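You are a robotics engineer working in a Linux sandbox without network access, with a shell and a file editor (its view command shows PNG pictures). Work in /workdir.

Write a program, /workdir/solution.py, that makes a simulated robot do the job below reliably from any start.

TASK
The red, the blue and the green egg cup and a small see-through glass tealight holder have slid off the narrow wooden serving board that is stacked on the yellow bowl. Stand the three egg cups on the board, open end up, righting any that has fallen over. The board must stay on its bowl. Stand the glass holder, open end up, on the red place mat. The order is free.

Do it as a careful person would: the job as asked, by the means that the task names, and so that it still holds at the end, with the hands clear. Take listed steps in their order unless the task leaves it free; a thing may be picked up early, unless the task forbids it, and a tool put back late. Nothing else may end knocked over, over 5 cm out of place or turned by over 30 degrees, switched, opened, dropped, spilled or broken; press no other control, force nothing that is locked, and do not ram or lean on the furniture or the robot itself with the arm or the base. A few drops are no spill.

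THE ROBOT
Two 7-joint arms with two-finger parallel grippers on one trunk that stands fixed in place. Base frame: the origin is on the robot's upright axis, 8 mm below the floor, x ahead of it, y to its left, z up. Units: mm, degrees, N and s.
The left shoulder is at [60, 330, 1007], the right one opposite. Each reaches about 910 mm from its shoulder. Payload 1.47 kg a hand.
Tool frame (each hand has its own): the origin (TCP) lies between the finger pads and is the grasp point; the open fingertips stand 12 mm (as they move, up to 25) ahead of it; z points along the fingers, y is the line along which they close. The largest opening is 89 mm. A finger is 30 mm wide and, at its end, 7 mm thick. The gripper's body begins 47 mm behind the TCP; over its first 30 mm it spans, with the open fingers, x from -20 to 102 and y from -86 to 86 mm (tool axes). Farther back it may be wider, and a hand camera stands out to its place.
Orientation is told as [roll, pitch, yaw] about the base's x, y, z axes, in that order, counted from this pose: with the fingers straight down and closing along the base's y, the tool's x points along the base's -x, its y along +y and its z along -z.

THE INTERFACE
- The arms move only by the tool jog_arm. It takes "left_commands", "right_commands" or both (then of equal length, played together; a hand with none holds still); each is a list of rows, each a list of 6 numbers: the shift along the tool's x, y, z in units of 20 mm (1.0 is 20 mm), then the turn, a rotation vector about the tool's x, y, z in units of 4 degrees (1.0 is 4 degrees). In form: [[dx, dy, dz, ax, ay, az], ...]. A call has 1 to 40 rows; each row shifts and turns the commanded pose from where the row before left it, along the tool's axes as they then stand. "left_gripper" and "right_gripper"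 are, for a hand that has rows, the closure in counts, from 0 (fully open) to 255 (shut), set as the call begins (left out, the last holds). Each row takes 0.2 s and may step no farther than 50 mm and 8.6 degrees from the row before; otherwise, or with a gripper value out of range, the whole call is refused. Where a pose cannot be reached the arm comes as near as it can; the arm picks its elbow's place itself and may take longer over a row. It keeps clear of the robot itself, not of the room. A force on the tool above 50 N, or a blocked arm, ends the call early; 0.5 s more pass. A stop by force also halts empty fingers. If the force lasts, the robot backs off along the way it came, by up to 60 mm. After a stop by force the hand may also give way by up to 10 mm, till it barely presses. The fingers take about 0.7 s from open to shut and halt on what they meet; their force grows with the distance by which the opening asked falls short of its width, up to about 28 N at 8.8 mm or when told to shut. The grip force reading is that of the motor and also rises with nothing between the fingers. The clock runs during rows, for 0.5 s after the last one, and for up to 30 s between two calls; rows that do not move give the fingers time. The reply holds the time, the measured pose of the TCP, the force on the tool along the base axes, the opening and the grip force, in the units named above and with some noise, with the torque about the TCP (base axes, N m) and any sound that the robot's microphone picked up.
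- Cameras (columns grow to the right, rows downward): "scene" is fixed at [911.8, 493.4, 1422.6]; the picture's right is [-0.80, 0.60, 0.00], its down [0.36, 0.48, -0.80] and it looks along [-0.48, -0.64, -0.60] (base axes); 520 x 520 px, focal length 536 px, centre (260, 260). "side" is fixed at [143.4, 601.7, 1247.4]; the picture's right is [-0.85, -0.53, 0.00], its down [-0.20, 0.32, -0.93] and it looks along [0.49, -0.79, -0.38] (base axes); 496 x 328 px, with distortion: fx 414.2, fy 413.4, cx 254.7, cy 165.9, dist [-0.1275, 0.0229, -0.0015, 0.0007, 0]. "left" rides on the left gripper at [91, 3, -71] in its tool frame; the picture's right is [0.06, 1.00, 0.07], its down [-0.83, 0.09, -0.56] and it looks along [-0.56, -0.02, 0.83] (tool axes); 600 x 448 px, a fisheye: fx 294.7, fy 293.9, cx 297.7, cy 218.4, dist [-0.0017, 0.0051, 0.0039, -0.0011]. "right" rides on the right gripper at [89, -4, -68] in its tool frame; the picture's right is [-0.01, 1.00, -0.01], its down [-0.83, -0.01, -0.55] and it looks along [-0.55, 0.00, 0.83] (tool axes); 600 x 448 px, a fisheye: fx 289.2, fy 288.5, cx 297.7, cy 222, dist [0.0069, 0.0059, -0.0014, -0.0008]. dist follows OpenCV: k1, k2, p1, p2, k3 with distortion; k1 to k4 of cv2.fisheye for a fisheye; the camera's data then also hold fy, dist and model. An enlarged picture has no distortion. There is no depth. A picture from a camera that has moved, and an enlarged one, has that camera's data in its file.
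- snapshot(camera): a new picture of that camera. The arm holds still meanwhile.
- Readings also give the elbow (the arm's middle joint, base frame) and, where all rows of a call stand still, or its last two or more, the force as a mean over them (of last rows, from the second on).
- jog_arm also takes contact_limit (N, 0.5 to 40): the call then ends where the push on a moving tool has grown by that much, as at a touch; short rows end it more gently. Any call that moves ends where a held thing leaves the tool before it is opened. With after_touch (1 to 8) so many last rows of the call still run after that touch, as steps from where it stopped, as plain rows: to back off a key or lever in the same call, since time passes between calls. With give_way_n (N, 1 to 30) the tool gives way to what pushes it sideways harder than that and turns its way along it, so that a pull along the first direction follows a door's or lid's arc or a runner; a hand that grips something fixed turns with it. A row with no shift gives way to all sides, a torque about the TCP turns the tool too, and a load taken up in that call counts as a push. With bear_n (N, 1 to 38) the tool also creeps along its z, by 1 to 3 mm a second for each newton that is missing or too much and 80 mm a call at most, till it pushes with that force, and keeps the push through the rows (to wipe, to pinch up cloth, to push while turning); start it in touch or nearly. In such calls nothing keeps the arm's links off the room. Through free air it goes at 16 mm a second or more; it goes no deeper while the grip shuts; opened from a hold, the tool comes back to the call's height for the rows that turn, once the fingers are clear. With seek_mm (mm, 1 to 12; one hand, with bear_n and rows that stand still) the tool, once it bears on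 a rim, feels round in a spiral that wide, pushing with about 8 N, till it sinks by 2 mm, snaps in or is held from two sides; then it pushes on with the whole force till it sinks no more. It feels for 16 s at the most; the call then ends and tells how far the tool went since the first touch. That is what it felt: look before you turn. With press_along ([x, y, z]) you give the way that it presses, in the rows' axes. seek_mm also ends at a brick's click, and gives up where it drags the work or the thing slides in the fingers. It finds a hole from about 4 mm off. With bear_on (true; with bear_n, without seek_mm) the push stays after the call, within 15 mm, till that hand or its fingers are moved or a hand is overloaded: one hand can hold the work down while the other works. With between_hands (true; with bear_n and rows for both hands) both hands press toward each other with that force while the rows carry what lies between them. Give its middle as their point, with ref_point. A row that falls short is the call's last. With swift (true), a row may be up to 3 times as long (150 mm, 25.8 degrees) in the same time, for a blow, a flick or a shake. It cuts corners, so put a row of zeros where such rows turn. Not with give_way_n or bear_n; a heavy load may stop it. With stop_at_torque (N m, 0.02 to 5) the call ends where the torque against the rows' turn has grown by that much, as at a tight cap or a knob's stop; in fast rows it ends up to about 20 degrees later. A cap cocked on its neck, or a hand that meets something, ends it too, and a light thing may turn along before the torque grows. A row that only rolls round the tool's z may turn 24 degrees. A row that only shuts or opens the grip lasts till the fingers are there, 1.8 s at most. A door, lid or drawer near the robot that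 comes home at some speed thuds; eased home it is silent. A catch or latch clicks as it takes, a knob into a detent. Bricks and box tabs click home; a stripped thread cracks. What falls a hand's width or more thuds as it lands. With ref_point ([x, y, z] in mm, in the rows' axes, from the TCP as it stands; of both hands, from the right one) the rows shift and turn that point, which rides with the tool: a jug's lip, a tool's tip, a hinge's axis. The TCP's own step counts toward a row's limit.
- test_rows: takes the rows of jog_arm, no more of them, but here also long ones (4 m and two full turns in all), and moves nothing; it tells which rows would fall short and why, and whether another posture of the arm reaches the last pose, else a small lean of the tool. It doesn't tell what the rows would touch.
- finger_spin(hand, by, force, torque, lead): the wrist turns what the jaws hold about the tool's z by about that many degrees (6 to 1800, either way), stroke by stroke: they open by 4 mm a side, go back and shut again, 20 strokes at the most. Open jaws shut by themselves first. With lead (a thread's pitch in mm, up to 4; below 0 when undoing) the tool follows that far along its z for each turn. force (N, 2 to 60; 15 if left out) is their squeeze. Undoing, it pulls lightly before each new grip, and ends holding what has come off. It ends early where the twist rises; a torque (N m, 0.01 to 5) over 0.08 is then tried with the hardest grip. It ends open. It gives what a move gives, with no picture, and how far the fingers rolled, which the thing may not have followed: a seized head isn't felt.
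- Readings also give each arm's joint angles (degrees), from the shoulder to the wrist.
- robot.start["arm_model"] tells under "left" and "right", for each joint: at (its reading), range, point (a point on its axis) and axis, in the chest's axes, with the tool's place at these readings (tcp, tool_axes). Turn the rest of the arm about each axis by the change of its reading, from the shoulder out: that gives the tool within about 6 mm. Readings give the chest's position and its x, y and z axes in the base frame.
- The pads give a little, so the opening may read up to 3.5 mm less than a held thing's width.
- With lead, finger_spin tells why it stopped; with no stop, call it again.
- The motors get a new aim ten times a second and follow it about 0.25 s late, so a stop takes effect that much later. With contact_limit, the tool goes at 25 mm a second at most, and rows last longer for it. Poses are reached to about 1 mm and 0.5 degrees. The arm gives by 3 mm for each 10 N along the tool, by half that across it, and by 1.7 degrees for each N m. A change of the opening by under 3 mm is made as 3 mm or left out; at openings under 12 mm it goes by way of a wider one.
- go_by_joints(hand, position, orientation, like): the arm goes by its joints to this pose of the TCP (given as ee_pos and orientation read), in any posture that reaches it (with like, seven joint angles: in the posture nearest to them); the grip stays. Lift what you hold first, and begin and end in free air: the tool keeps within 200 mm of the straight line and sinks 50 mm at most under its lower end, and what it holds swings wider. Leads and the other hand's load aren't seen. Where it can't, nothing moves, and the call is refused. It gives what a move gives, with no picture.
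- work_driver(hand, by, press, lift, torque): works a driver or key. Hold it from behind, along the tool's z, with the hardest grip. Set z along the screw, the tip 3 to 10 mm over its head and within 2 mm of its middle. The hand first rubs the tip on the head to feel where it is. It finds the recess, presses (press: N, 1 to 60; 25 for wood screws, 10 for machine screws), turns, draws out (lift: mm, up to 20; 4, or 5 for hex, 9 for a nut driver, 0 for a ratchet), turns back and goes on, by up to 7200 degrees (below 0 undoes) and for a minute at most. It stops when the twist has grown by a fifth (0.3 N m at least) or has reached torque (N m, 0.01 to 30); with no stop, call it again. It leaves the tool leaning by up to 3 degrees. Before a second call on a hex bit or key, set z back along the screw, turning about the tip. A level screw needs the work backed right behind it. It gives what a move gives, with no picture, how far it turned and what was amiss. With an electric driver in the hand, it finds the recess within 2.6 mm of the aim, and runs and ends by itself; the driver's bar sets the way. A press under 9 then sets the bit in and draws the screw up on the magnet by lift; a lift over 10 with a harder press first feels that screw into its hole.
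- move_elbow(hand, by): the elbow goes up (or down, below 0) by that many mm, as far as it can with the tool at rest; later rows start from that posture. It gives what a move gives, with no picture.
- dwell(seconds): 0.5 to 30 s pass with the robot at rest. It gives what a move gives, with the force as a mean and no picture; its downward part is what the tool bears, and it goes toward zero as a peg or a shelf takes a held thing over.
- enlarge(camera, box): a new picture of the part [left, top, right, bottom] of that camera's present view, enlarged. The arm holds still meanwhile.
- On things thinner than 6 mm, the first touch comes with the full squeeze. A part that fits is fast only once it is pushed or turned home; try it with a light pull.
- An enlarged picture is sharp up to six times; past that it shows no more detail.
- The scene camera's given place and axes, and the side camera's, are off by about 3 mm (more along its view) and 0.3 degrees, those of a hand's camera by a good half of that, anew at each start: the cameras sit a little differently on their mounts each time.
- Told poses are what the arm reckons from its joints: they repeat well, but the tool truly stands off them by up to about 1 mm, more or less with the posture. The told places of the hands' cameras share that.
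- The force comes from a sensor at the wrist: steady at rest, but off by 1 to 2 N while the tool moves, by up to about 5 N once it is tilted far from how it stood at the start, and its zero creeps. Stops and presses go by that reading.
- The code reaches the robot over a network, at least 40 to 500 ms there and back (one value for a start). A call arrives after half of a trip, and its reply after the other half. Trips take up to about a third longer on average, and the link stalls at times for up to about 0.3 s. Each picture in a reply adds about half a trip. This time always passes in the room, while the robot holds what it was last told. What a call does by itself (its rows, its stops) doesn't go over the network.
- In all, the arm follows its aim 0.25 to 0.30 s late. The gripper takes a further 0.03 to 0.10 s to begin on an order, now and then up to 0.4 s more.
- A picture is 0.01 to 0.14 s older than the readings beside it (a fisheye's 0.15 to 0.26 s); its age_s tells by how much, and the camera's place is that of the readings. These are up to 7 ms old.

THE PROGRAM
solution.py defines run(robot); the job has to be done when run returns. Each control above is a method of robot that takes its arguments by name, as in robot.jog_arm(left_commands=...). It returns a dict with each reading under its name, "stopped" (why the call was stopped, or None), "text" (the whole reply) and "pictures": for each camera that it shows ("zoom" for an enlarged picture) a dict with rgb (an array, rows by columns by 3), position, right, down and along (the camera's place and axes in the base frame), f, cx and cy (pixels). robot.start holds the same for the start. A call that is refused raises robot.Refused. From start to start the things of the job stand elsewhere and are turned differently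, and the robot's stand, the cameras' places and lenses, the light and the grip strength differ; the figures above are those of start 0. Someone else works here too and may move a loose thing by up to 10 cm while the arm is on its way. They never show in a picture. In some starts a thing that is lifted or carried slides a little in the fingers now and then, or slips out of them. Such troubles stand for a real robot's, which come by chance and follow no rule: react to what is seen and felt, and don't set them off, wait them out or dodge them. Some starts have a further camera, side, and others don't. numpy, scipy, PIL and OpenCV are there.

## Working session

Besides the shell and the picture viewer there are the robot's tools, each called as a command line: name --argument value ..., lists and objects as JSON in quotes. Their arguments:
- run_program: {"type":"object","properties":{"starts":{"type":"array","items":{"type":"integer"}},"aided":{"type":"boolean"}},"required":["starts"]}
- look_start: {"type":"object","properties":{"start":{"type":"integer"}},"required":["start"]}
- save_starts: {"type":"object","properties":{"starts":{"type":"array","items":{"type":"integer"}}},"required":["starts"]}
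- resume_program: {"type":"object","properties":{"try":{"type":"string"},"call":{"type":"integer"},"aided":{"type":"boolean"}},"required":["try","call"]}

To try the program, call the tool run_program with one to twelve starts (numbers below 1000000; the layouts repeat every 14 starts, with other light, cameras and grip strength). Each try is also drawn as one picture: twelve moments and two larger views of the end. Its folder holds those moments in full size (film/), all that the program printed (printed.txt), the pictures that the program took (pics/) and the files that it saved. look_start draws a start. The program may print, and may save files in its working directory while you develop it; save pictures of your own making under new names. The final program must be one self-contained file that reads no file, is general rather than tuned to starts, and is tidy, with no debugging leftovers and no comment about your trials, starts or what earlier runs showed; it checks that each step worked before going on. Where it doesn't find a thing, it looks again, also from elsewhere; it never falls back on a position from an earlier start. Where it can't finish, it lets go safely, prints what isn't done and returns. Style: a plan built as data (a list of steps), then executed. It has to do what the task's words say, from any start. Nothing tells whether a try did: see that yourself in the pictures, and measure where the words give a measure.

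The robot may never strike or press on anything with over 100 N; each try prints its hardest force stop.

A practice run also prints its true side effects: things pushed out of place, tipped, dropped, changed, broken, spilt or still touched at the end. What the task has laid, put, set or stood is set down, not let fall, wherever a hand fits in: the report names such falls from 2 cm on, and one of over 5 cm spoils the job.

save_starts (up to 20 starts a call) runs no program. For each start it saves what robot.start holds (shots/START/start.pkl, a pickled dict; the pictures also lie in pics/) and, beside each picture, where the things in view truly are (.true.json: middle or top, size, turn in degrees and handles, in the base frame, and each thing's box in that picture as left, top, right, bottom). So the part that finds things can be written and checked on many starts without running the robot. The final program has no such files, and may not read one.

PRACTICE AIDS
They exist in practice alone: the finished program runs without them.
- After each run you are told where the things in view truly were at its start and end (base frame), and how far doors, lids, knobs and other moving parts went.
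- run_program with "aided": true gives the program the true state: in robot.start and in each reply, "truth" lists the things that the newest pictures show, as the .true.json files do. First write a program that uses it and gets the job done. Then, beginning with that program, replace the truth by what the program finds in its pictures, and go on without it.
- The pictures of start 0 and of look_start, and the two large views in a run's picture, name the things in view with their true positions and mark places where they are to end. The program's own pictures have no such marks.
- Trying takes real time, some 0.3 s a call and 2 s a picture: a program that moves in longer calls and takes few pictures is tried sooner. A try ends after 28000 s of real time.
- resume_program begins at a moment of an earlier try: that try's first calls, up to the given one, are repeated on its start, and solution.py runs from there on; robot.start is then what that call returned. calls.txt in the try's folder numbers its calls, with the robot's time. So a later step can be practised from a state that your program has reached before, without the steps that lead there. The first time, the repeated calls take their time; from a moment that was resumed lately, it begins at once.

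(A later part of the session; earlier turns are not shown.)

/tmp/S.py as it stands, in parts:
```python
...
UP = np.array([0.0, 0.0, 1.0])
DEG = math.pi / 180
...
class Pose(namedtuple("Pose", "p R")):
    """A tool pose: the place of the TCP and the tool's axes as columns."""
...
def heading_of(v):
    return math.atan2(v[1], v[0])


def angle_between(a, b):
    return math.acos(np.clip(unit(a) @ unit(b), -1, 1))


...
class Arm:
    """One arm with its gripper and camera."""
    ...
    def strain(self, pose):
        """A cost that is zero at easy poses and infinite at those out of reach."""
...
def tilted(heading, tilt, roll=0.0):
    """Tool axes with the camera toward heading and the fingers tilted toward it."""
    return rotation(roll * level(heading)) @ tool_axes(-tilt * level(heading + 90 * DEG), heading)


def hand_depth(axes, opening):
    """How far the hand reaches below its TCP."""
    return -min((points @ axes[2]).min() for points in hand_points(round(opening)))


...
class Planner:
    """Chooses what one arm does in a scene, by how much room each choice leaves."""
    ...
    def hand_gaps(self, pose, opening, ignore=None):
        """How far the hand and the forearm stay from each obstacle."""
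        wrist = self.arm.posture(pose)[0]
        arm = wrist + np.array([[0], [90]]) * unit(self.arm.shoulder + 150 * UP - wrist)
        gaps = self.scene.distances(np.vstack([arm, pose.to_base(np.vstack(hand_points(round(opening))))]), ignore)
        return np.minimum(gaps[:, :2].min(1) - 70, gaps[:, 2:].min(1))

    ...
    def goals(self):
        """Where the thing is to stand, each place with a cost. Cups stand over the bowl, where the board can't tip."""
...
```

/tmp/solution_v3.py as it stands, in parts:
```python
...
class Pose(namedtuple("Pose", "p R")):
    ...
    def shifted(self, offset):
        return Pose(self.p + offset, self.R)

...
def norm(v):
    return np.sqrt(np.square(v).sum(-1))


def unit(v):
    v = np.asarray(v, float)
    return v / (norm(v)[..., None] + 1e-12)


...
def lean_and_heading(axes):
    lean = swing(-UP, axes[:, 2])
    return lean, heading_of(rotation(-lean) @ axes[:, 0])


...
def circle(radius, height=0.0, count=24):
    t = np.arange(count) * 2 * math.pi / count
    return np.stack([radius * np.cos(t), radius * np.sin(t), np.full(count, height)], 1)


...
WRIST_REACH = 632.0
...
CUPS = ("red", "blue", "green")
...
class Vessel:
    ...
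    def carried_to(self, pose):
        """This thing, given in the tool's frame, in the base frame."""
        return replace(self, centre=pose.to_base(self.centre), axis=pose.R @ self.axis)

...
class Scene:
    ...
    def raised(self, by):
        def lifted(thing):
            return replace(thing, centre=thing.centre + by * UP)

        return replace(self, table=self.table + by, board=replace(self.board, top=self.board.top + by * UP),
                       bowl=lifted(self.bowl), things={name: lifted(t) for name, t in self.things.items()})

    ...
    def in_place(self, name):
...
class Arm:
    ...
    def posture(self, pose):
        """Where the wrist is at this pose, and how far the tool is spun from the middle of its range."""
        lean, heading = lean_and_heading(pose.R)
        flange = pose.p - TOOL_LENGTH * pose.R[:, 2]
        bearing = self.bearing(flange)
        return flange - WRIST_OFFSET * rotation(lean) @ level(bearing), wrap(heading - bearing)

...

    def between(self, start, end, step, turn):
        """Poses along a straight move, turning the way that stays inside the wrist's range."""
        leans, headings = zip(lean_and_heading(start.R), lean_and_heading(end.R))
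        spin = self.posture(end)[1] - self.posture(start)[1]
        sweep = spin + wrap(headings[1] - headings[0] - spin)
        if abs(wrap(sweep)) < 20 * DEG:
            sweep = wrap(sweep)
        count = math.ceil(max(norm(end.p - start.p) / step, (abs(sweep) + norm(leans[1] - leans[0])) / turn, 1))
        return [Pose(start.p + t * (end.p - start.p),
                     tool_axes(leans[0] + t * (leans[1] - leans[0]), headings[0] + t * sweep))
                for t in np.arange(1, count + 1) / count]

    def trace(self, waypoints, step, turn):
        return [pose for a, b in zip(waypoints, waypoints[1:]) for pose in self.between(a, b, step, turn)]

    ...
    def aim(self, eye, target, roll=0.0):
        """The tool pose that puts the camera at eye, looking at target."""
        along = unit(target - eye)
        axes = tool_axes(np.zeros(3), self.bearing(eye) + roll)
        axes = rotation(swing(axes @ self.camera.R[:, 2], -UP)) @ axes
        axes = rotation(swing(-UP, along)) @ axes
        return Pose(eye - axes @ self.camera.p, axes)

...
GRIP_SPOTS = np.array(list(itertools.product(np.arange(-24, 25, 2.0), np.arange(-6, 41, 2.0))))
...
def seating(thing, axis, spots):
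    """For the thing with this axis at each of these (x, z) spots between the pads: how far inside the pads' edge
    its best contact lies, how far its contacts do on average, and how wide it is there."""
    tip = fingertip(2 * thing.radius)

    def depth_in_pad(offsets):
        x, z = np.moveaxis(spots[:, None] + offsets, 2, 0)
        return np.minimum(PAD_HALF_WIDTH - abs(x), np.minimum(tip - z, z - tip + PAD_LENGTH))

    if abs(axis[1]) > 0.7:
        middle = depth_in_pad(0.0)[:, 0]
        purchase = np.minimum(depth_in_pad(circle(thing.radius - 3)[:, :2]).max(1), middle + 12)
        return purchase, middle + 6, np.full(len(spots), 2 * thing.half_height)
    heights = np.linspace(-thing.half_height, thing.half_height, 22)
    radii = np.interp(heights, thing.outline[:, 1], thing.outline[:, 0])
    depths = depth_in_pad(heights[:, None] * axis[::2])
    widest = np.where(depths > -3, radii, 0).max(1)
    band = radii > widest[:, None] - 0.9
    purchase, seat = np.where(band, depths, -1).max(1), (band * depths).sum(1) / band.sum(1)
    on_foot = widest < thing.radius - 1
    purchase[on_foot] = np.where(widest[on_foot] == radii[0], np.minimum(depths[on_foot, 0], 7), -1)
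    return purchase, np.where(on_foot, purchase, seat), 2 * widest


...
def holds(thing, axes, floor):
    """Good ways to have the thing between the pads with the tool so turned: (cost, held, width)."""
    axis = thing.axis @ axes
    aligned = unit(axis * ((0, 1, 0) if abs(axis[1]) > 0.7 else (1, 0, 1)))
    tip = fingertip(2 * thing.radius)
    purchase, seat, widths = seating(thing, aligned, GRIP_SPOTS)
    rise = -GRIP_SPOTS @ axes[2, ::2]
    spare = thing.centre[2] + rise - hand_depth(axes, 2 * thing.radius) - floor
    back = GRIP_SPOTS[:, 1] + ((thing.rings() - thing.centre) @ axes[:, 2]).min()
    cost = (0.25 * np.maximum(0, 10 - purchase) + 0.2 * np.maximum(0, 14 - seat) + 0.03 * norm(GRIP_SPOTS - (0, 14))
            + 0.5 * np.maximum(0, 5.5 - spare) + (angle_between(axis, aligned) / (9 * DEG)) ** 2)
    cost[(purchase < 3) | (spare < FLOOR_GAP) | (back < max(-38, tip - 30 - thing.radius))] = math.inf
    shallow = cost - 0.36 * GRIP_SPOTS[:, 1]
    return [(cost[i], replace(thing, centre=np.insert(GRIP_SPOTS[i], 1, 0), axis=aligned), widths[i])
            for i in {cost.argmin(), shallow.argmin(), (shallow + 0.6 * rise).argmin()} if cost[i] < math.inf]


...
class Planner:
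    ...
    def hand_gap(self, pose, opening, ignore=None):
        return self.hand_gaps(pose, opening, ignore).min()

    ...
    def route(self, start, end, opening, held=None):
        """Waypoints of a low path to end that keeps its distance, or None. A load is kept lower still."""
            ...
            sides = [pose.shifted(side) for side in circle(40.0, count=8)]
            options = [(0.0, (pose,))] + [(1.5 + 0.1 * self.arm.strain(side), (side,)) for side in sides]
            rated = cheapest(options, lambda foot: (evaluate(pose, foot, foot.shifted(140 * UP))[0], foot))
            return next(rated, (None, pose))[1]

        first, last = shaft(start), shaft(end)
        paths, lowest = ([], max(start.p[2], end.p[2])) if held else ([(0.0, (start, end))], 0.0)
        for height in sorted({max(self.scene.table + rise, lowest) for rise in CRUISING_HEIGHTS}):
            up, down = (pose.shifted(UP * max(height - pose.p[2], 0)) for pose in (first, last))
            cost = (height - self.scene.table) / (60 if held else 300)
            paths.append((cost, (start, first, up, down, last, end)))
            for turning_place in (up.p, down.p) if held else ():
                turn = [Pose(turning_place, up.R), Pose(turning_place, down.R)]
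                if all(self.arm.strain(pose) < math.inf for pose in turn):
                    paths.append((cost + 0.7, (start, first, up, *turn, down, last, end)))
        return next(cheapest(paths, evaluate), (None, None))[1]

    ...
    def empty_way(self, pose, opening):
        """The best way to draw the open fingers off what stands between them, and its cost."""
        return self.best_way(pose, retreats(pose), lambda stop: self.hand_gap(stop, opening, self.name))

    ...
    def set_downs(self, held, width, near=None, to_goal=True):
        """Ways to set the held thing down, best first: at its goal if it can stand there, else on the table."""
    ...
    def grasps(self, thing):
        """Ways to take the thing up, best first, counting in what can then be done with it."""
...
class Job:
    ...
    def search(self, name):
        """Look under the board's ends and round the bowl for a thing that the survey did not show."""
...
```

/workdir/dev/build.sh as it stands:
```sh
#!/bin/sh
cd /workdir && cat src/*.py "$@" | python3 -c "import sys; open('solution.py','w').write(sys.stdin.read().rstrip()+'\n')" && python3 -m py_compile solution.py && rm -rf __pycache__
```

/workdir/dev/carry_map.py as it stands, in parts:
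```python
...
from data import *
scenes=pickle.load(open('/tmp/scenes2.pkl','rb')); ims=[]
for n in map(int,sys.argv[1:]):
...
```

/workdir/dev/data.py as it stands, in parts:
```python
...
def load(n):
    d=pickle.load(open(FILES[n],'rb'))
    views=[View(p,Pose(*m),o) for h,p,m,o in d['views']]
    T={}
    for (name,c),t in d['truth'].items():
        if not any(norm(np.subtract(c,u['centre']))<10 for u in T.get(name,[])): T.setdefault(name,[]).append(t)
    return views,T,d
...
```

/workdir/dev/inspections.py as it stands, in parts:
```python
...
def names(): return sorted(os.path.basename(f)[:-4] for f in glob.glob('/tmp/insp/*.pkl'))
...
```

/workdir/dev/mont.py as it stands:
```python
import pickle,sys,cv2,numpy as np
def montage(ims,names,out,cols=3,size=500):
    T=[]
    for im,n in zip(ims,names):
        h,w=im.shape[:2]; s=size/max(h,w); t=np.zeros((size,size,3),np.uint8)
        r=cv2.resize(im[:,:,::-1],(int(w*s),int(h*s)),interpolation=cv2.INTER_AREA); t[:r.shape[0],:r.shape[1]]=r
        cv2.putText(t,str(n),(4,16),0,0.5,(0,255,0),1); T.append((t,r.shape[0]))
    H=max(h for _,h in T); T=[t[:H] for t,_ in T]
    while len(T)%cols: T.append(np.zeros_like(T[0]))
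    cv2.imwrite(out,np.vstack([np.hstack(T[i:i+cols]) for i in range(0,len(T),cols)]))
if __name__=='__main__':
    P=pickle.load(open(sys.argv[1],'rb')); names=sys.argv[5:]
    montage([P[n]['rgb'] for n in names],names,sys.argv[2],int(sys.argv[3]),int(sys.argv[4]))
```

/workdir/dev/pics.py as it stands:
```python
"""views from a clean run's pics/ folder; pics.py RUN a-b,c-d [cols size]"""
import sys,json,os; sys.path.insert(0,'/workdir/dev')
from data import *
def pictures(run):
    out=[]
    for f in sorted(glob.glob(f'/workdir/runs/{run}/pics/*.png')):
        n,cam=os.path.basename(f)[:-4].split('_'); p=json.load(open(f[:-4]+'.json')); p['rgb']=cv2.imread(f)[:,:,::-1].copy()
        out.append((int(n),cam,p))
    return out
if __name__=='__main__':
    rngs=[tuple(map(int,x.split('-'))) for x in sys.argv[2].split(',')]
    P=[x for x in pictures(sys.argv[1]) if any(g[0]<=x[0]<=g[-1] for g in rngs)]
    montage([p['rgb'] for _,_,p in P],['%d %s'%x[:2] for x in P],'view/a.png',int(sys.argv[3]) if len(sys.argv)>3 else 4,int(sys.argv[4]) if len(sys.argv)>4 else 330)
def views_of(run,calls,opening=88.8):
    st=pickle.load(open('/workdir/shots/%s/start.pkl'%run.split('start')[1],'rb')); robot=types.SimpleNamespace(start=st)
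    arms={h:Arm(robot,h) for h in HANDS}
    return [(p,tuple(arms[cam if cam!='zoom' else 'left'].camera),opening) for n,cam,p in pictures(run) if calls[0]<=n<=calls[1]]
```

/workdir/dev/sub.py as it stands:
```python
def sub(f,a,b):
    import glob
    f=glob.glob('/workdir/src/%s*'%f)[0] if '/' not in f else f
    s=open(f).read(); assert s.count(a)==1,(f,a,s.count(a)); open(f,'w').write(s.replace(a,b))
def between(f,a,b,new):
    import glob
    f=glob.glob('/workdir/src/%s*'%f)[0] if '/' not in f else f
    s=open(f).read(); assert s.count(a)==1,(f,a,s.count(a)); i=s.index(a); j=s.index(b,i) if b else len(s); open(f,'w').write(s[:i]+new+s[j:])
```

View /workdir/view/ends.png

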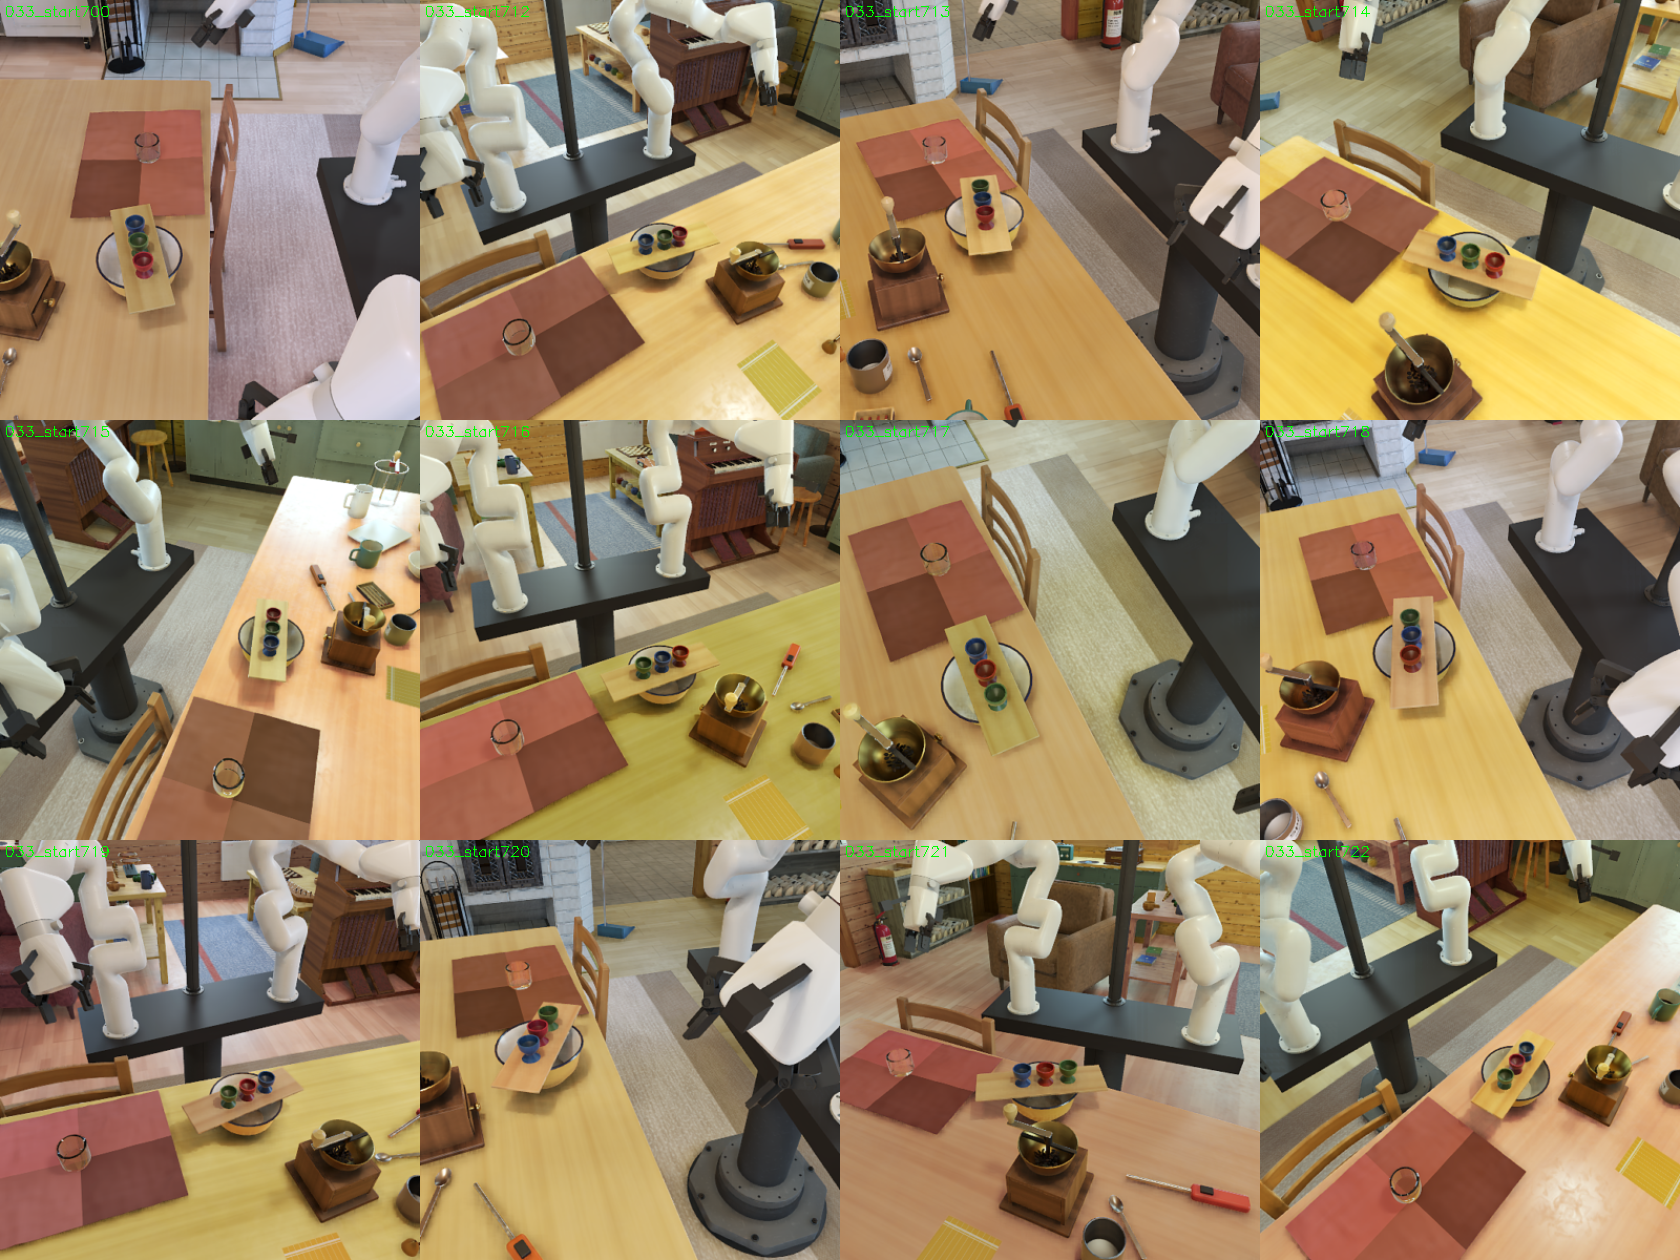

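```bash
cd /workdir && python3 - <<'E'
import sys; sys.path.insert(0,'dev')
from pics import *
sel={'033_start700':[120,128,157,164],'033_start714':[121,184,188,216]}
ims=[];names=[]
for run,ns in sel.items():
    P=pictures(run); first=[p for n,c,p in P if n==0 and c=='left'][0]
    for n,c,p in P:
        if n in ns: ims.append(p['rgb']); names.append('%s %d'%(run[-3:],n)); print(run,n,np.round(p['position']),np.round(p['along'],2).tolist())
montage(ims,names,'view/a.png',4,330)
E
for f in runs/0[123]*/log.txt; do n=${f#*start}; n=${n%/*}; if [ $((n%14)) = 0 ]; then echo "== $f"; sed -n '/pick red/,$p' $f | grep -E "^    p\[|gripped|SETBACK|short|load" | head -6 | cut -c1-190; fi; done
```

```text
033_start700 120 [ 776.0  -48.0 1051.0] [-0.17, 0.3, -0.94]
033_start700 128 [796.0 207.0 832.0] [-0.29, -0.9, -0.33]
033_start700 157 [ 704.0  188.0 1017.0] [0.29, -0.5, -0.82]
033_start700 164 [754.0  74.0 952.0] [0.03, -0.1, -0.99]
033_start714 121 [ 778.0  -49.0 1050.0] [-0.17, 0.3, -0.94]
033_start714 184 [797.0 185.0 862.0] [-0.44, -0.81, -0.4]
033_start714 188 [794.0 148.0 837.0] [-0.43, -0.81, -0.4]
033_start714 216 [765.0 241.0 967.0] [0.0, -0.77, -0.64]
== runs/010_start0/log.txt
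   short: left hand would fall short: row 2, 3, 4, 5, 6, 7, 8, 9, 10 (row 2: the arm is stretched; short by 8.0 mm and 0.0 degrees; another posture of the arm reaches the
   short: left hand would fall short: row 2, 8 (row 2: the arm is stretched; short by 8.0 mm and 0.0 degrees; another posture of the arm reaches the last pose)
    p[730.5  52.3 797.3] h35 t-10 r24 w42+19 held[-8.0  0.0 22.0] [0.0 1.0 0.0] gap10.4 top240 cpu4
    gripped 40.8 [0.8, -0.2, 4.3] [10.7, 54.3, 10.3, 69.6, 20.0, 45.2, 37.7]
    load [-6.2  0.0 34.8] [0.0 1.0 0.0] tilt66 err [3.0 0.6 0.5] tilt 70
    p[651.2 269.6 815.0] h-4 t0 r0 w42+19 held[-6.2  0.0 34.8] [0.0 1.0 0.0] gap86.3 top86 cpu0
== runs/010_start14/log.txt
    p[727.9  46.0 802.3] h37 t-10 r12 w40+19 held[ 0.0  0.0 26.0] [0.0 1.0 0.0] gap8.0 top140 cpu3
    gripped 41.1 [0.0, -0.1, 0.4] [28.2, 64.4, -21.9, 48.9, 37.8, 68.4, 41.2]
    load [-4.7  0.0 24.5] [0.0 1.0 0.0] tilt78 err [ 2.5  0.7 -0.6] tilt 80
    p[649.7 269.7 803.2] h-4 t0 r0 w40+19 held[-4.7  0.0 24.5] [0.0 1.0 0.0] gap85.9 top75 cpu0
    load [-6.6  0.0 26.0] [0.0 1.0 0.0] tilt90 err [ 0.9 -0.7 -0.7] tilt 92
    load [-6.8  0.0 25.9] [0.0 1.0 0.0] tilt90 err [ 1.1 -0.5 -1.9] tilt 92
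== runs/010_start28/log.txt
   short: left hand would fall short: row 6 (row 6: the arm is stretched; short by 11.0 mm and 14.0 degrees; another posture of the arm reaches the last pose)
   short: left hand would fall short: row 8 (row 8: the arm is stretched; short by 11.0 mm and 12.0 degrees; another posture of the arm reaches the last pose)
   short: left hand would fall short: row 8 (row 8: the arm is stretched; short by 6.0 mm and 8.0 degrees; another posture of the arm reaches the last pose)
   short: left hand would fall short: row 7, 8, 9, 10 (row 7: the arm is stretched; short by 10.0 mm and 10.0 degrees; another posture of the arm reaches the last pose)
    p[731.8  60.3 794.7] h61 t-28 r12 w41+19 held[-12.0   0.0  26.0] [-0.0  1.0  0.0] gap9.1 top240 cpu4
    gripped 40.6 [0.8, -1.4, 0.4] [9.0, 61.9, 9.4, 55.8, 24.9, 60.2, 62.5]
== runs/017_start420/log.txt
   short: left hand would fall short: row 6, 7, 8 (row 6: the arm is stretched; short by 15.0 mm and 14.0 degrees; another posture of the arm reaches the last pose)
   short: left hand would fall short: row 4, 5, 6, 7 (row 4: the arm is stretched; short by 7.0 mm and 7.0 degrees; another posture of the arm reaches the last pose)
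   short: left hand would fall short: row 7, 8, 9 (row 7: the arm is stretched; short by 11.0 mm and 12.0 degrees; another posture of the arm reaches the last pose)
   short: left hand would fall short: row 8 (row 8: the arm is stretched; short by 14.0 mm and 13.0 degrees; another posture of the arm reaches the last pose)
   short: left hand would fall short: row 2, 3, 4, 5, 6, 7, 8, 9, 10 (row 2: the arm is stretched; short by 16.0 mm and 0.0 degrees; another posture of the arm reaches th
    p[719.4  47.7 802.5] h42 t-35 r24 w42+19 held[14.0  0.0 22.0] [0.0 1.0 0.0] gap10.4 top260 cpu5
== runs/018_start434/log.txt
    p[726.0  47.8 801.6] h50 t-20 r12 w41+19 held[ 0.0  0.0 26.0] [0.0 1.0 0.0] gap6.9 top140 cpu2
    gripped 40.7 [0.4, -0.4, 2.5] [9.6, 63.6, 14.5, 50.5, 11.4, 64.0, 60.9]
    load [-0.2  0.0 26.7] [0.0 1.0 0.0] tilt78 err [-0.3 -0.6 -2.4] tilt 78
    p[645.2 285.0 805.7] h-4 t0 r0 w41+19 held[-0.2  0.0 26.7] [0.0 1.0 0.0] gap100.4 top78 cpu0
    load [-0.1  0.0 26.6] [0.0 1.0 0.0] tilt90 err [-0.4 -0.2 -1.5] tilt 90
    p[652.7 266.6 792.4] h-92 t-20 r-0 w42+19 held[-12.0   0.0  20.0] [ 0.9 -0.0 -0.4] gap18.3 top95 cpu2
== runs/019_start448/log.txt
    p[727.7  49.9 802.6] h50 t-20 r12 w41+19 held[ 0.0  0.0 26.0] [0.0 1.0 0.0] gap8.3 top140 cpu2
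    gripped 40.7 [0.4, -0.4, 0.9] [25.1, 65.4, -21.8, 47.7, 45.5, 72.0, 49.6]
    load [-2.7  0.0 27.1] [0.0 1.0 0.0] tilt78 err [ 0.8 -0.7 -1.1] tilt 79
    p[647.4 286.2 807.2] h26 t0 r0 w41+19 held[-2.7  0.0 27.1] [0.0 1.0 0.0] gap86.6 top78 cpu0
    load [-4.4  0.0 29.2] [0.0 1.0 0.0] tilt89 err [ 0.2  0.3 -2.1] tilt 88
    p[657.4 273.2 793.2] h-62 t-20 r0 w42+19 held[-12.0   0.0  20.0] [ 0.9  0.0 -0.4] gap55.4 top95 cpu1
== runs/020_start504/log.txt
    p[726.4  48.9 801.5] h49 t-20 r12 w41+19 held[ 0.0  0.0 26.0] [0.0 1.0 0.0] gap8.4 top140 cpu1
    gripped 40.9 [0.7, 0.1, 2.0] [2.0, 66.0, 31.3, 51.6, -5.9, 63.2, 66.8]
    load [-0.3  0.0 25.5] [0.0 1.0 0.0] tilt78 err [0.4 0.2 0.1] tilt 78
    p[645.1 269.7 804.5] h-79 t0 r0 w41+19 held[-0.3  0.0 25.5] [0.0 1.0 0.0] gap61.7 top101 cpu0
    load [-0.1  0.0 25.7] [0.0 1.0 0.0] tilt90 err [ 0.4 -0.2 -0.9] tilt 90
    p[625.6 261.4 791.0] h12 t52 r0 w42+19 held[ 2.0  0.0 24.0] [-0.6  0.0 -0.8] gap78.9 top73 cpu1
== runs/031_start1008/log.txt
    p[721.9  47.3 801.2] h44 t-35 r24 w41+19 held[12.0  0.0 22.0] [0.0 1.0 0.0] gap11.9 top140 cpu4
    gripped 40.6 [-0.5, 0.6, 7.7] [5.0, 63.4, 13.6, 55.1, 33.2, 64.1, 39.3]
  SETBACK the left arm fell short [725.5  90.6 841.6] 40.6 [1.2, 59.3, 13.1, 56.5, 32.8, 69.0, 38.7]
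    p[634.2 264.8 801.8] h26 t0 r0 w41+19 held[12.0  0.0 22.0] [0.0 1.0 0.0] gap85.9 top97 cpu0
    load [11.9  0.0 29.3] [0.0 1.0 0.0] tilt90 err [ 0.5  1.2 -4.4] tilt 88
    p[634.3 264.8 809.1] h26 t0 r0 w41+19 held[11.9  0.0 29.3] [0.0 1.0 0.0] gap86.1 top104 cpu0
```

View /workdir/view/a.png

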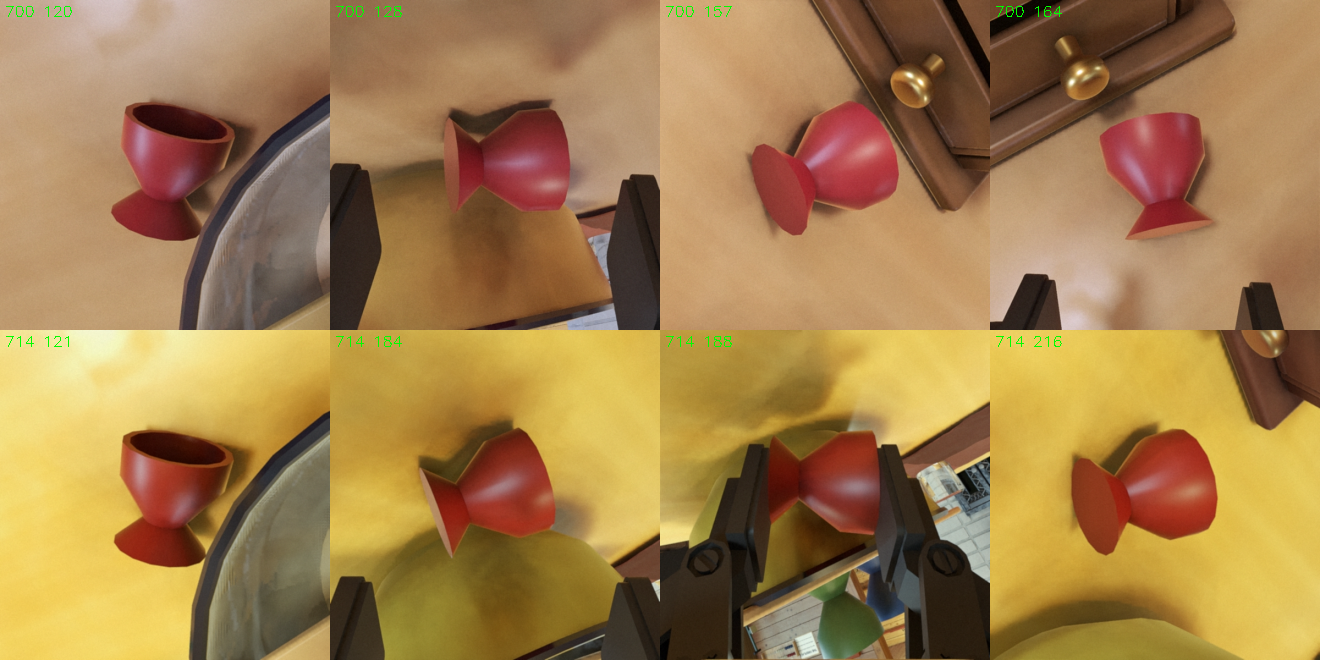

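```bash
cd /workdir; cat > solution.py <<'E'
def run(robot):
    keep = lambda r: " | ".join(l for l in r["text"].split("\n") if not l.startswith(("right", "chest", "left_wrist", "left_grip")))
    print(keep(robot.start)[:900])
    r = robot.jog_arm(left_commands=[[0.0] * 6] * 5)
    print(keep(r)[:700])
E
cat > dev/eval_deep.py <<'E'
import sys; sys.path.insert(0,'dev')
from data import *
scenes=pickle.load(open('/tmp/scenes2.pkl','rb'))
for n in (504,1008):
    sc=scenes[n]; robot=types.SimpleNamespace(start=pickle.load(open(f'shots/0/start.pkl','rb'))); arm=Arm(robot,'left')
    for nm,i in (('blue',0),('green',1)): sc.things[nm]=replace(sc.things[nm],centre=Planner(sc,arm,nm).goals[i][0]+21*UP)
    pl=Planner(sc,arm,'red'); th=sc.things['red']; print(n,th.centre,heading_of(th.axis)/DEG,'bowl',sc.bowl.centre,'sh',arm.shoulder)
    rows=[]
    for side,skew,roll,tilt in itertools.product((90,270),(0,-14,14),(-24,-18,-12,0,12,18,24),(-35,-28,-20,-10,0,10,20,30,40)):
        axes=tilted(heading_of(th.axis)+(side+skew)*DEG,tilt*DEG,roll*DEG)
        for x,z in itertools.product(range(-8,9,4),(12,15,18,22,26)):
            pose=Pose(th.centre-axes@(x,0,z),axes); s=arm.strain(pose)
            spare=pose.p[2]-hand_depth(axes,43)-sc.table
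            if s<math.inf and spare>=3:
                g=pl.hand_gaps(pose,53,'red'); rows.append((z,g.min(),g.argmin(),side,skew,roll,tilt,x,round(s,1),round(spare),round(angle_between(th.axis@axes,[0,np.sign((th.axis@axes)[1]),0])/DEG)))
    for z in (12,15,18,22,26):
        for r in sorted((r for r in rows if r[0]==z),key=lambda r:-r[1])[:3]: print('  z%d gap %.1f obst%d side%d skew%d roll%d tilt%d x%d strain%.1f spare%d mis%d'%r)
E
python3 dev/eval_deep.py
```

```text
504 [724.8  39.8 778.2] -39.69530199437199 bowl [643.9 -43.9 798.3] sh [  60.1  330.1 1007.0]
  z12 gap -1.0 obst2 side90 skew-14 roll0 tilt20 x-8 strain0.6 spare7 mis14
  z12 gap -1.2 obst2 side90 skew-14 roll0 tilt10 x-4 strain1.0 spare7 mis14
  z12 gap -1.5 obst1 side90 skew0 roll0 tilt20 x-8 strain1.1 spare7 mis4
  z15 gap 7.3 obst1 side90 skew-14 roll-12 tilt0 x-8 strain0.4 spare6 mis16
  z15 gap 6.7 obst0 side90 skew-14 roll-12 tilt-10 x4 strain0.9 spare4 mis16
  z15 gap 5.3 obst0 side90 skew-14 roll-12 tilt-10 x0 strain1.0 spare4 mis16
  z18 gap 11.8 obst0 side90 skew-14 roll-18 tilt-10 x-4 strain0.5 spare3 mis20
  z18 gap 8.7 obst1 side90 skew-14 roll-18 tilt-10 x0 strain0.4 spare4 mis20
  z18 gap 8.3 obst1 side90 skew0 roll-18 tilt-28 x8 strain0.8 spare4 mis14
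  z22 gap 14.5 obst1 side90 skew0 roll-24 tilt-35 x8 strain0.8 spare4 mis20
  z22 gap 13.7 obst0 side90 skew0 roll-18 tilt-28 x0 strain0.9 spare3 mis14
  z22 gap 12.8 obst0 side90 skew-14 roll-18 tilt-10 x-4 strain0.5 spare7 mis20
  z26 gap 17.2 obst0 side90 skew0 roll-24 tilt-35 x4 strain0.9 spare5 mis20
  z26 gap 17.1 obst0 side270 skew-14 roll24 tilt20 x8 strain1.7 spare3 mis24
  z26 gap 16.5 obst1 side270 skew-14 roll24 tilt20 x4 strain1.6 spare5 mis24
1008 [726.6  38.9 779.0] -38.48818642463382 bowl [646.7 -41.6 799.1] sh [  60.1  330.1 1007.0]
  z12 gap 5.8 obst1 side90 skew-14 roll-12 tilt0 x-8 strain0.5 spare3 mis16
  z12 gap 3.3 obst1 side90 skew-14 roll-12 tilt0 x-4 strain0.4 spare3 mis16
  z12 gap 2.2 obst2 side90 skew-14 roll-12 tilt0 x0 strain0.4 spare3 mis16
  z15 gap 7.4 obst1 side90 skew-14 roll-12 tilt0 x-8 strain0.5 spare6 mis16
  z15 gap 4.5 obst1 side90 skew-14 roll-12 tilt-10 x8 strain0.9 spare5 mis16
  z15 gap 4.4 obst1 side270 skew-14 roll12 tilt10 x0 strain1.6 spare4 mis16
  z18 gap 9.4 obst0 side90 skew-14 roll-18 tilt-10 x-4 strain0.5 spare3 mis20
  z18 gap 8.5 obst1 side90 skew-14 roll-18 tilt-10 x0 strain0.4 spare4 mis20
  z18 gap 8.1 obst1 side90 skew0 roll-18 tilt-28 x8 strain0.8 spare4 mis14
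  z22 gap 14.1 obst1 side90 skew0 roll-24 tilt-35 x8 strain0.8 spare4 mis20
  z22 gap 12.9 obst0 side90 skew0 roll-18 tilt-28 x0 strain0.9 spare3 mis14
  z22 gap 11.9 obst1 side90 skew0 roll-18 tilt-28 x4 strain0.9 spare5 mis14
  z26 gap 16.6 obst0 side270 skew-14 roll24 tilt20 x8 strain1.6 spare3 mis24
  z26 gap 16.5 obst0 side90 skew0 roll-24 tilt-35 x4 strain0.8 spare5 mis20
  z26 gap 16.0 obst1 side270 skew-14 roll24 tilt20 x4 strain1.6 spare5 mis24
```

resume_program --try "033_start714" --call 98

```text
start 714: the program ran to its end; ended at 260 s after 1 calls; force stops 0; side effects: none; picture: runs/034_start714/film.png
truly, at the start (base frame, mm): egg cup middle [666.0, 156.0, 778.0], turned 135.0 degrees; serving board middle [643.0, -43.0, 841.0], turned 101.0 degrees; egg cup middle [552.0, 132.0, 778.0], turned 146.0 degrees; egg cup middle [724.0, 39.0, 777.0], turned 51.0 degrees; tealight holder middle [536.0, -168.0, 787.0], turned -99.0 degrees; place mat middle [658.0, -461.0, 759.0], its own corners [[495.0, -235.0, 759.0], [488.0, -682.0, 759.0], [821.0, -687.0, 759.0], [828.0, -240.0, 759.0]], 100% lying open; enamel bowl middle [645.0, -44.0, 798.0], turned -82.0 degrees
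truly, at the end (base frame, mm): egg cup middle [646.0, -43.0, 865.0], turned 150.0 degrees; serving board middle [643.0, -43.0, 841.0], turned 101.0 degrees; egg cup middle [655.0, -97.0, 865.0], turned 124.0 degrees; egg cup middle [724.0, 39.0, 777.0], turned 51.0 degrees; tealight holder middle [641.0, -468.0, 788.0], turned -129.0 degrees; place mat middle [658.0, -461.0, 759.0], its own corners [[495.0, -235.0, 759.0], [488.0, -682.0, 759.0], [821.0, -687.0, 759.0], [828.0, -240.0, 759.0]], 100% lying open; coffee mill crank middle [891.0, -31.0, 942.0], turned to -0.0 degrees (shut 0.0, open 360.0); coffee mill middle [904.0, 19.0, 834.0], turned -104.0 degrees; enamel bowl middle [645.0, -44.0, 798.0], turned -82.0 degrees; coffee mill drawer middle [891.0, 23.0, 785.0], slid to 0.0 (shut 0.0, open 85.0); teaspoon middle [906.0, 191.0, 762.0], turned -94.0 degrees; spent match tin middle [992.0, 206.0, 793.0], turned -67.0 degrees; lighter button middle [809.0, 420.0, 783.0], slid to -0.0 (shut 0.0, open 5.0); long match middle [962.0, 329.0, 764.0], turned -69.0 degrees; gas lighter middle [822.0, 385.0, 769.0], turned -69.0 degrees; matchbox middle [969.0, 331.0, 766.0], turned -69.0 degrees
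truly, parts that move: coffee mill crank turns from 0 (shut) to 360 (open) degrees: -0 at the start, -0 to -0 on the way, -0 at the end; coffee mill drawer slides from 0 (shut) to 85 (open) mm: 0 at the start, 0 to 0 on the way, 0 at the end; lighter button slides from 0 (shut) to 5 (open) mm: -0 at the start, -0 to -0 on the way, -0 at the end
time: 257.9 | left_ee_pos: [735.4, 127.9, 1017.2] | left_orientation: [14.9, -25.3, -124.5] | left_contact_force: [0.3, 0.2, -0.2] | left_joint angles: [4.2, 61.0, 12.5, 21.5, 18.0, 93.9, 70.8] | left_elbow: [340.0, 298.2, 1104.0] | left hand out of reach, approached as far as the arm can: row 19 (row 19: the arm is stretched; short by 5.0 mm and 3.0 degrees) | left joints allow a turn about the tool's z of: [250.0, -100.0]
time: 259.6 | left_ee_pos: [735.5, 128.0, 1017.4] | left_orientation: [15.0, -25.3, -124.6] | left_contact_force: [-0.1, -0.2, 0.1] | left_mean force: [-0.06, -0.06, 0.09] | left_joint angles: [4.2, 61.0, 12.5, 21.6, 18.0, 93.9, 70.6] | left_elbow: [339.0, 298.0, 1104.0] | left joints allow a turn about the tool's z of: [250.0, -100.0]
```

```bash
cd /workdir && cp /tmp/solution_v3.py solution.py && cat > dev/eval_plan2.py <<'E'
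"""offline plans on /tmp/scenes2.pkl; args: start numbers"""
import sys; sys.path.insert(0,'dev')
from data import *
np.set_printoptions(precision=0,suppress=True,linewidth=200,floatmode='fixed')
scenes=pickle.load(open('/tmp/scenes2.pkl','rb'))
def desc(pl,g):
    R=g.pose.R; return 'h%.0f t%.0f r%.0f gap%.1f'%(lean_and_heading(R)[1]/DEG,math.atan2(R[2,0],-R[2,2])/DEG,math.asin(R[2,1])/DEG,pl.hand_gap(g.pose,g.opening,pl.name))
for n in map(int,sys.argv[1:]):
    sc=scenes[n]; arm=Arm(types.SimpleNamespace(start=pickle.load(open(f'shots/{n%14}/start.pkl','rb'))),'left')
    for nm in sorted(CUPS,key=lambda k:sc.things[k].tilt):
        for k in range(4):
            if sc.in_place(nm): break
            t=time.time(); pl=Planner(sc,arm,nm); th=sc.things[nm]
            c,g=next(pl.grasps(th),(None,None))
            if g is None: print(n,nm,'NO GRASP'); break
            t=time.time()-t; c2,p=next(pl.set_downs(g.held,g.width,g.pose))
            if th.tilt>.1:
                a=arm.aim(th.centre+(50,-88,272),th.centre); r=pl.route(a,g.pose.shifted(g.empty_way[-1]),g.opening)
                st=r and max(norm(arm.posture(q)[0]-arm.shoulder) for q in arm.trace([a]+r,14,.1))
                print(n,nm,'%.0f'%(th.tilt/DEG),'c%.1f'%c,desc(pl,g),g.held.centre[::2],'END' if abs(g.held.axis[1])>.7 else 'side','mis%.0f'%(angle_between(g.pose.R@g.held.axis,th.axis)/DEG),'stretch %.0f'%(st or 0),'%.0fs'%t,flush=True)
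            sc.things[nm]=g.held.carried_to(p.pose)
E
python3 - <<'E'
import sys; sys.path.insert(0,'dev')
from data import *
arm=Arm(types.SimpleNamespace(start=pickle.load(open('shots/0/start.pkl','rb'))),'left')
arm.reading={'left_ee_pos':[735.4,127.9,1017.2],'left_orientation':[14.9,-25.3,-124.5]}
print('model stretch at the stop',norm(arm.posture(arm.pose)[0]-arm.shoulder))
import collections; C=collections.defaultdict(list)
for f in sorted(glob.glob('runs/*/log.txt')):
    for m in re.finditer(r'pick (red|blue|green)\n(.*?)(?=\n#\d+ t\d+ (inspect|survey))',open(f).read(),re.S):
        b=m[2]; g=re.search(r'r(-?\d+) w\S+ held\[(.*?)\] \[(.*?)\]',b)
        if g and 'gripped' in b and abs(float(g[3].split()[1]))>.7:
            z=float(g[2].split()[2]); L=[float(x.split()[2])-z for x in re.findall(r'load \[(.*?)\]',b)]
            C[z].append('L%d r%s %s%s'%(int(re.search(r'start(\d+)',f)[1])%14,g[1],'%+.0f'%L[-1] if L else '',' LOST' if 'left the tool' in b else ''))
for z in sorted(C): print(z,C[z])
E
python3 dev/eval_plan2.py 504 1008 501 1061 502 1006
PYTHONPATH=dev python3 - <<'E'
from sub import *
sub('60','''        middle = depth_in_pad(0.0)[:, 0]
        purchase = np.minimum(depth_in_pad(circle(thing.radius - 3)[:, :2]).max(1), middle + 12)
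        return purchase, middle + 6, np.full(len(spots), 2 * thing.half_height)
''','''        seat = depth_in_pad(0.0)[:, 0] + 6
        return seat, seat, np.full(len(spots), 2 * thing.half_height)
''')
sub('60','''    shallow = cost - 0.36 * GRIP_SPOTS[:, 1]
    return [(cost[i], replace(thing, centre=np.insert(GRIP_SPOTS[i], 1, 0), axis=aligned), widths[i])
            for i in {cost.argmin(), shallow.argmin(), (shallow + 0.6 * rise).argmin()} if cost[i] < math.inf]
''','''    # Besides the firmest hold, offer some that keep the hand farther off, for tight places.
    sideways, outward = GRIP_SPOTS.T
    biases = [0.0, 0.36 * outward, 0.36 * outward - 0.6 * rise]
    if abs(axis[1]) > 0.7:
        biases += [0.6 * outward] + [0.15 * outward + side * sideways for side in (0.2, -0.2)]
    return [(cost[i], replace(thing, centre=np.insert(GRIP_SPOTS[i], 1, 0), axis=aligned), widths[i])
            for i in {(cost - bias).argmin() for bias in biases} if cost[i] < math.inf]
''')
sub('60','''            up, down = (pose.shifted(UP * max(height - pose.p[2], 0)) for pose in (first, last))
''','''            up, down = (self.arm.raised(pose, height) for pose in (first, last))
''')
sub('50','''    def between(self, start''','''    def raised(self, pose, height):
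        """The pose at this height at least, drawn in toward the shoulder if it would be out of reach up there."""
        if height <= pose.p[2]:
            return pose
        pose = pose.shifted(UP * (height - pose.p[2]))
        stretch = self.posture(pose)[0] - self.shoulder
        return pose.shifted(-1.2 * max(0.0, norm(stretch) - WRIST_REACH) * unit(stretch * (1, 1, 0)))

    def between(self, start''')
E
echo AFTER; python3 dev/eval_plan2.py 504 1008 501 1061 502 1006
```

```text
model stretch at the stop 649.3111664933191
14.0 ['L2 r0 +2', 'L2 r0 +2']
22.0 ['L0 r24 +16', 'L0 r24 +5', 'L0 r24 +8']
26.0 ['L0 r12 -0', 'L0 r12 +1', 'L11 r-0 -3', 'L11 r0 -4', 'L0 r12 +1', 'L11 r0 +2', 'L0 r12 +3', 'L11 r0 -2', 'L0 r12 -0', 'L11 r0 +5']
28.0 ['L11 r0 -1']
504 red 86 c19.7 h35 t-10 r12 gap6.3 [ 6. 16.] END mis16 stretch 658 3s
504 red 90 c4.8 h-64 t-20 r0 gap45.3 [-12.  16.] side mis0 stretch 591 4s
1008 red 86 c17.7 h49 t-20 r12 gap9.2 [ 0. 26.] END mis8 stretch 685 4s
1008 red 90 c4.8 h-64 t-20 r-0 gap37.7 [-12.  16.] side mis0 stretch 594 4s
501 red 86 c17.2 h-59 t69 r0 gap9.4 [ 0. 26.] END mis4 stretch 502 5s
501 red 90 c5.3 h15 t52 r0 gap51.9 [ 4. 22.] side mis0 stretch 422 5s
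1061 red 86 c17.2 h-60 t69 r0 gap9.6 [ 0. 26.] END mis4 stretch 498 6s
1061 red 90 c5.2 h-0 t52 r0 gap69.9 [ 4. 22.] side mis0 stretch 422 3s
502 red 180 c22.2 h-100 t69 r0 gap5.3 [ 0. 14.] side mis0 stretch 554 5s
502 red 87 c5.2 h20 t52 r0 gap87.3 [ 2. 22.] side mis0 stretch 358 4s
1006 red 180 c22.2 h-100 t69 r0 gap5.3 [ 0. 14.] side mis0 stretch 554 3s
1006 red 87 c4.8 h65 t-20 r0 gap103.7 [-12.  18.] side mis0 stretch 501 4s
AFTER
504 red 86 c16.8 h49 t-10 r12 gap8.3 [-12.  20.] END mis8 stretch 630 5s
504 red 90 c4.8 h-64 t-20 r0 gap45.3 [-12.  16.] side mis0 stretch 591 4s
1008 red 86 c16.4 h49 t-20 r12 gap9.9 [ 0. 20.] END mis8 stretch 634 2s
1008 red 90 c4.8 h-64 t-20 r-0 gap37.7 [-12.  16.] side mis0 stretch 594 4s
501 red 86 c16.7 h-59 t69 r0 gap7.4 [-2. 18.] END mis4 stretch 500 7s
501 red 90 c5.3 h15 t52 r0 gap51.9 [ 4. 22.] side mis0 stretch 422 5s
1061 red 86 c16.6 h-60 t69 r0 gap7.5 [-2. 18.] END mis4 stretch 498 5s
1061 red 90 c5.2 h-0 t52 r0 gap69.9 [ 4. 22.] side mis0 stretch 422 3s
502 red 180 c22.2 h-100 t69 r0 gap5.3 [ 0. 14.] side mis0 stretch 554 4s
502 red 87 c5.2 h20 t52 r0 gap87.3 [ 2. 22.] side mis0 stretch 358 5s
1006 red 180 c22.2 h-100 t69 r0 gap5.3 [ 0. 14.] side mis0 stretch 554 7s
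1006 red 87 c4.8 h65 t-20 r0 gap103.7 [-12.  18.] side mis0 stretch 501 5s
```

```bash
cd /workdir; dev/build.sh dev/debug.py; awk 'length>120' src/*.py
```

```text
(no output)
```

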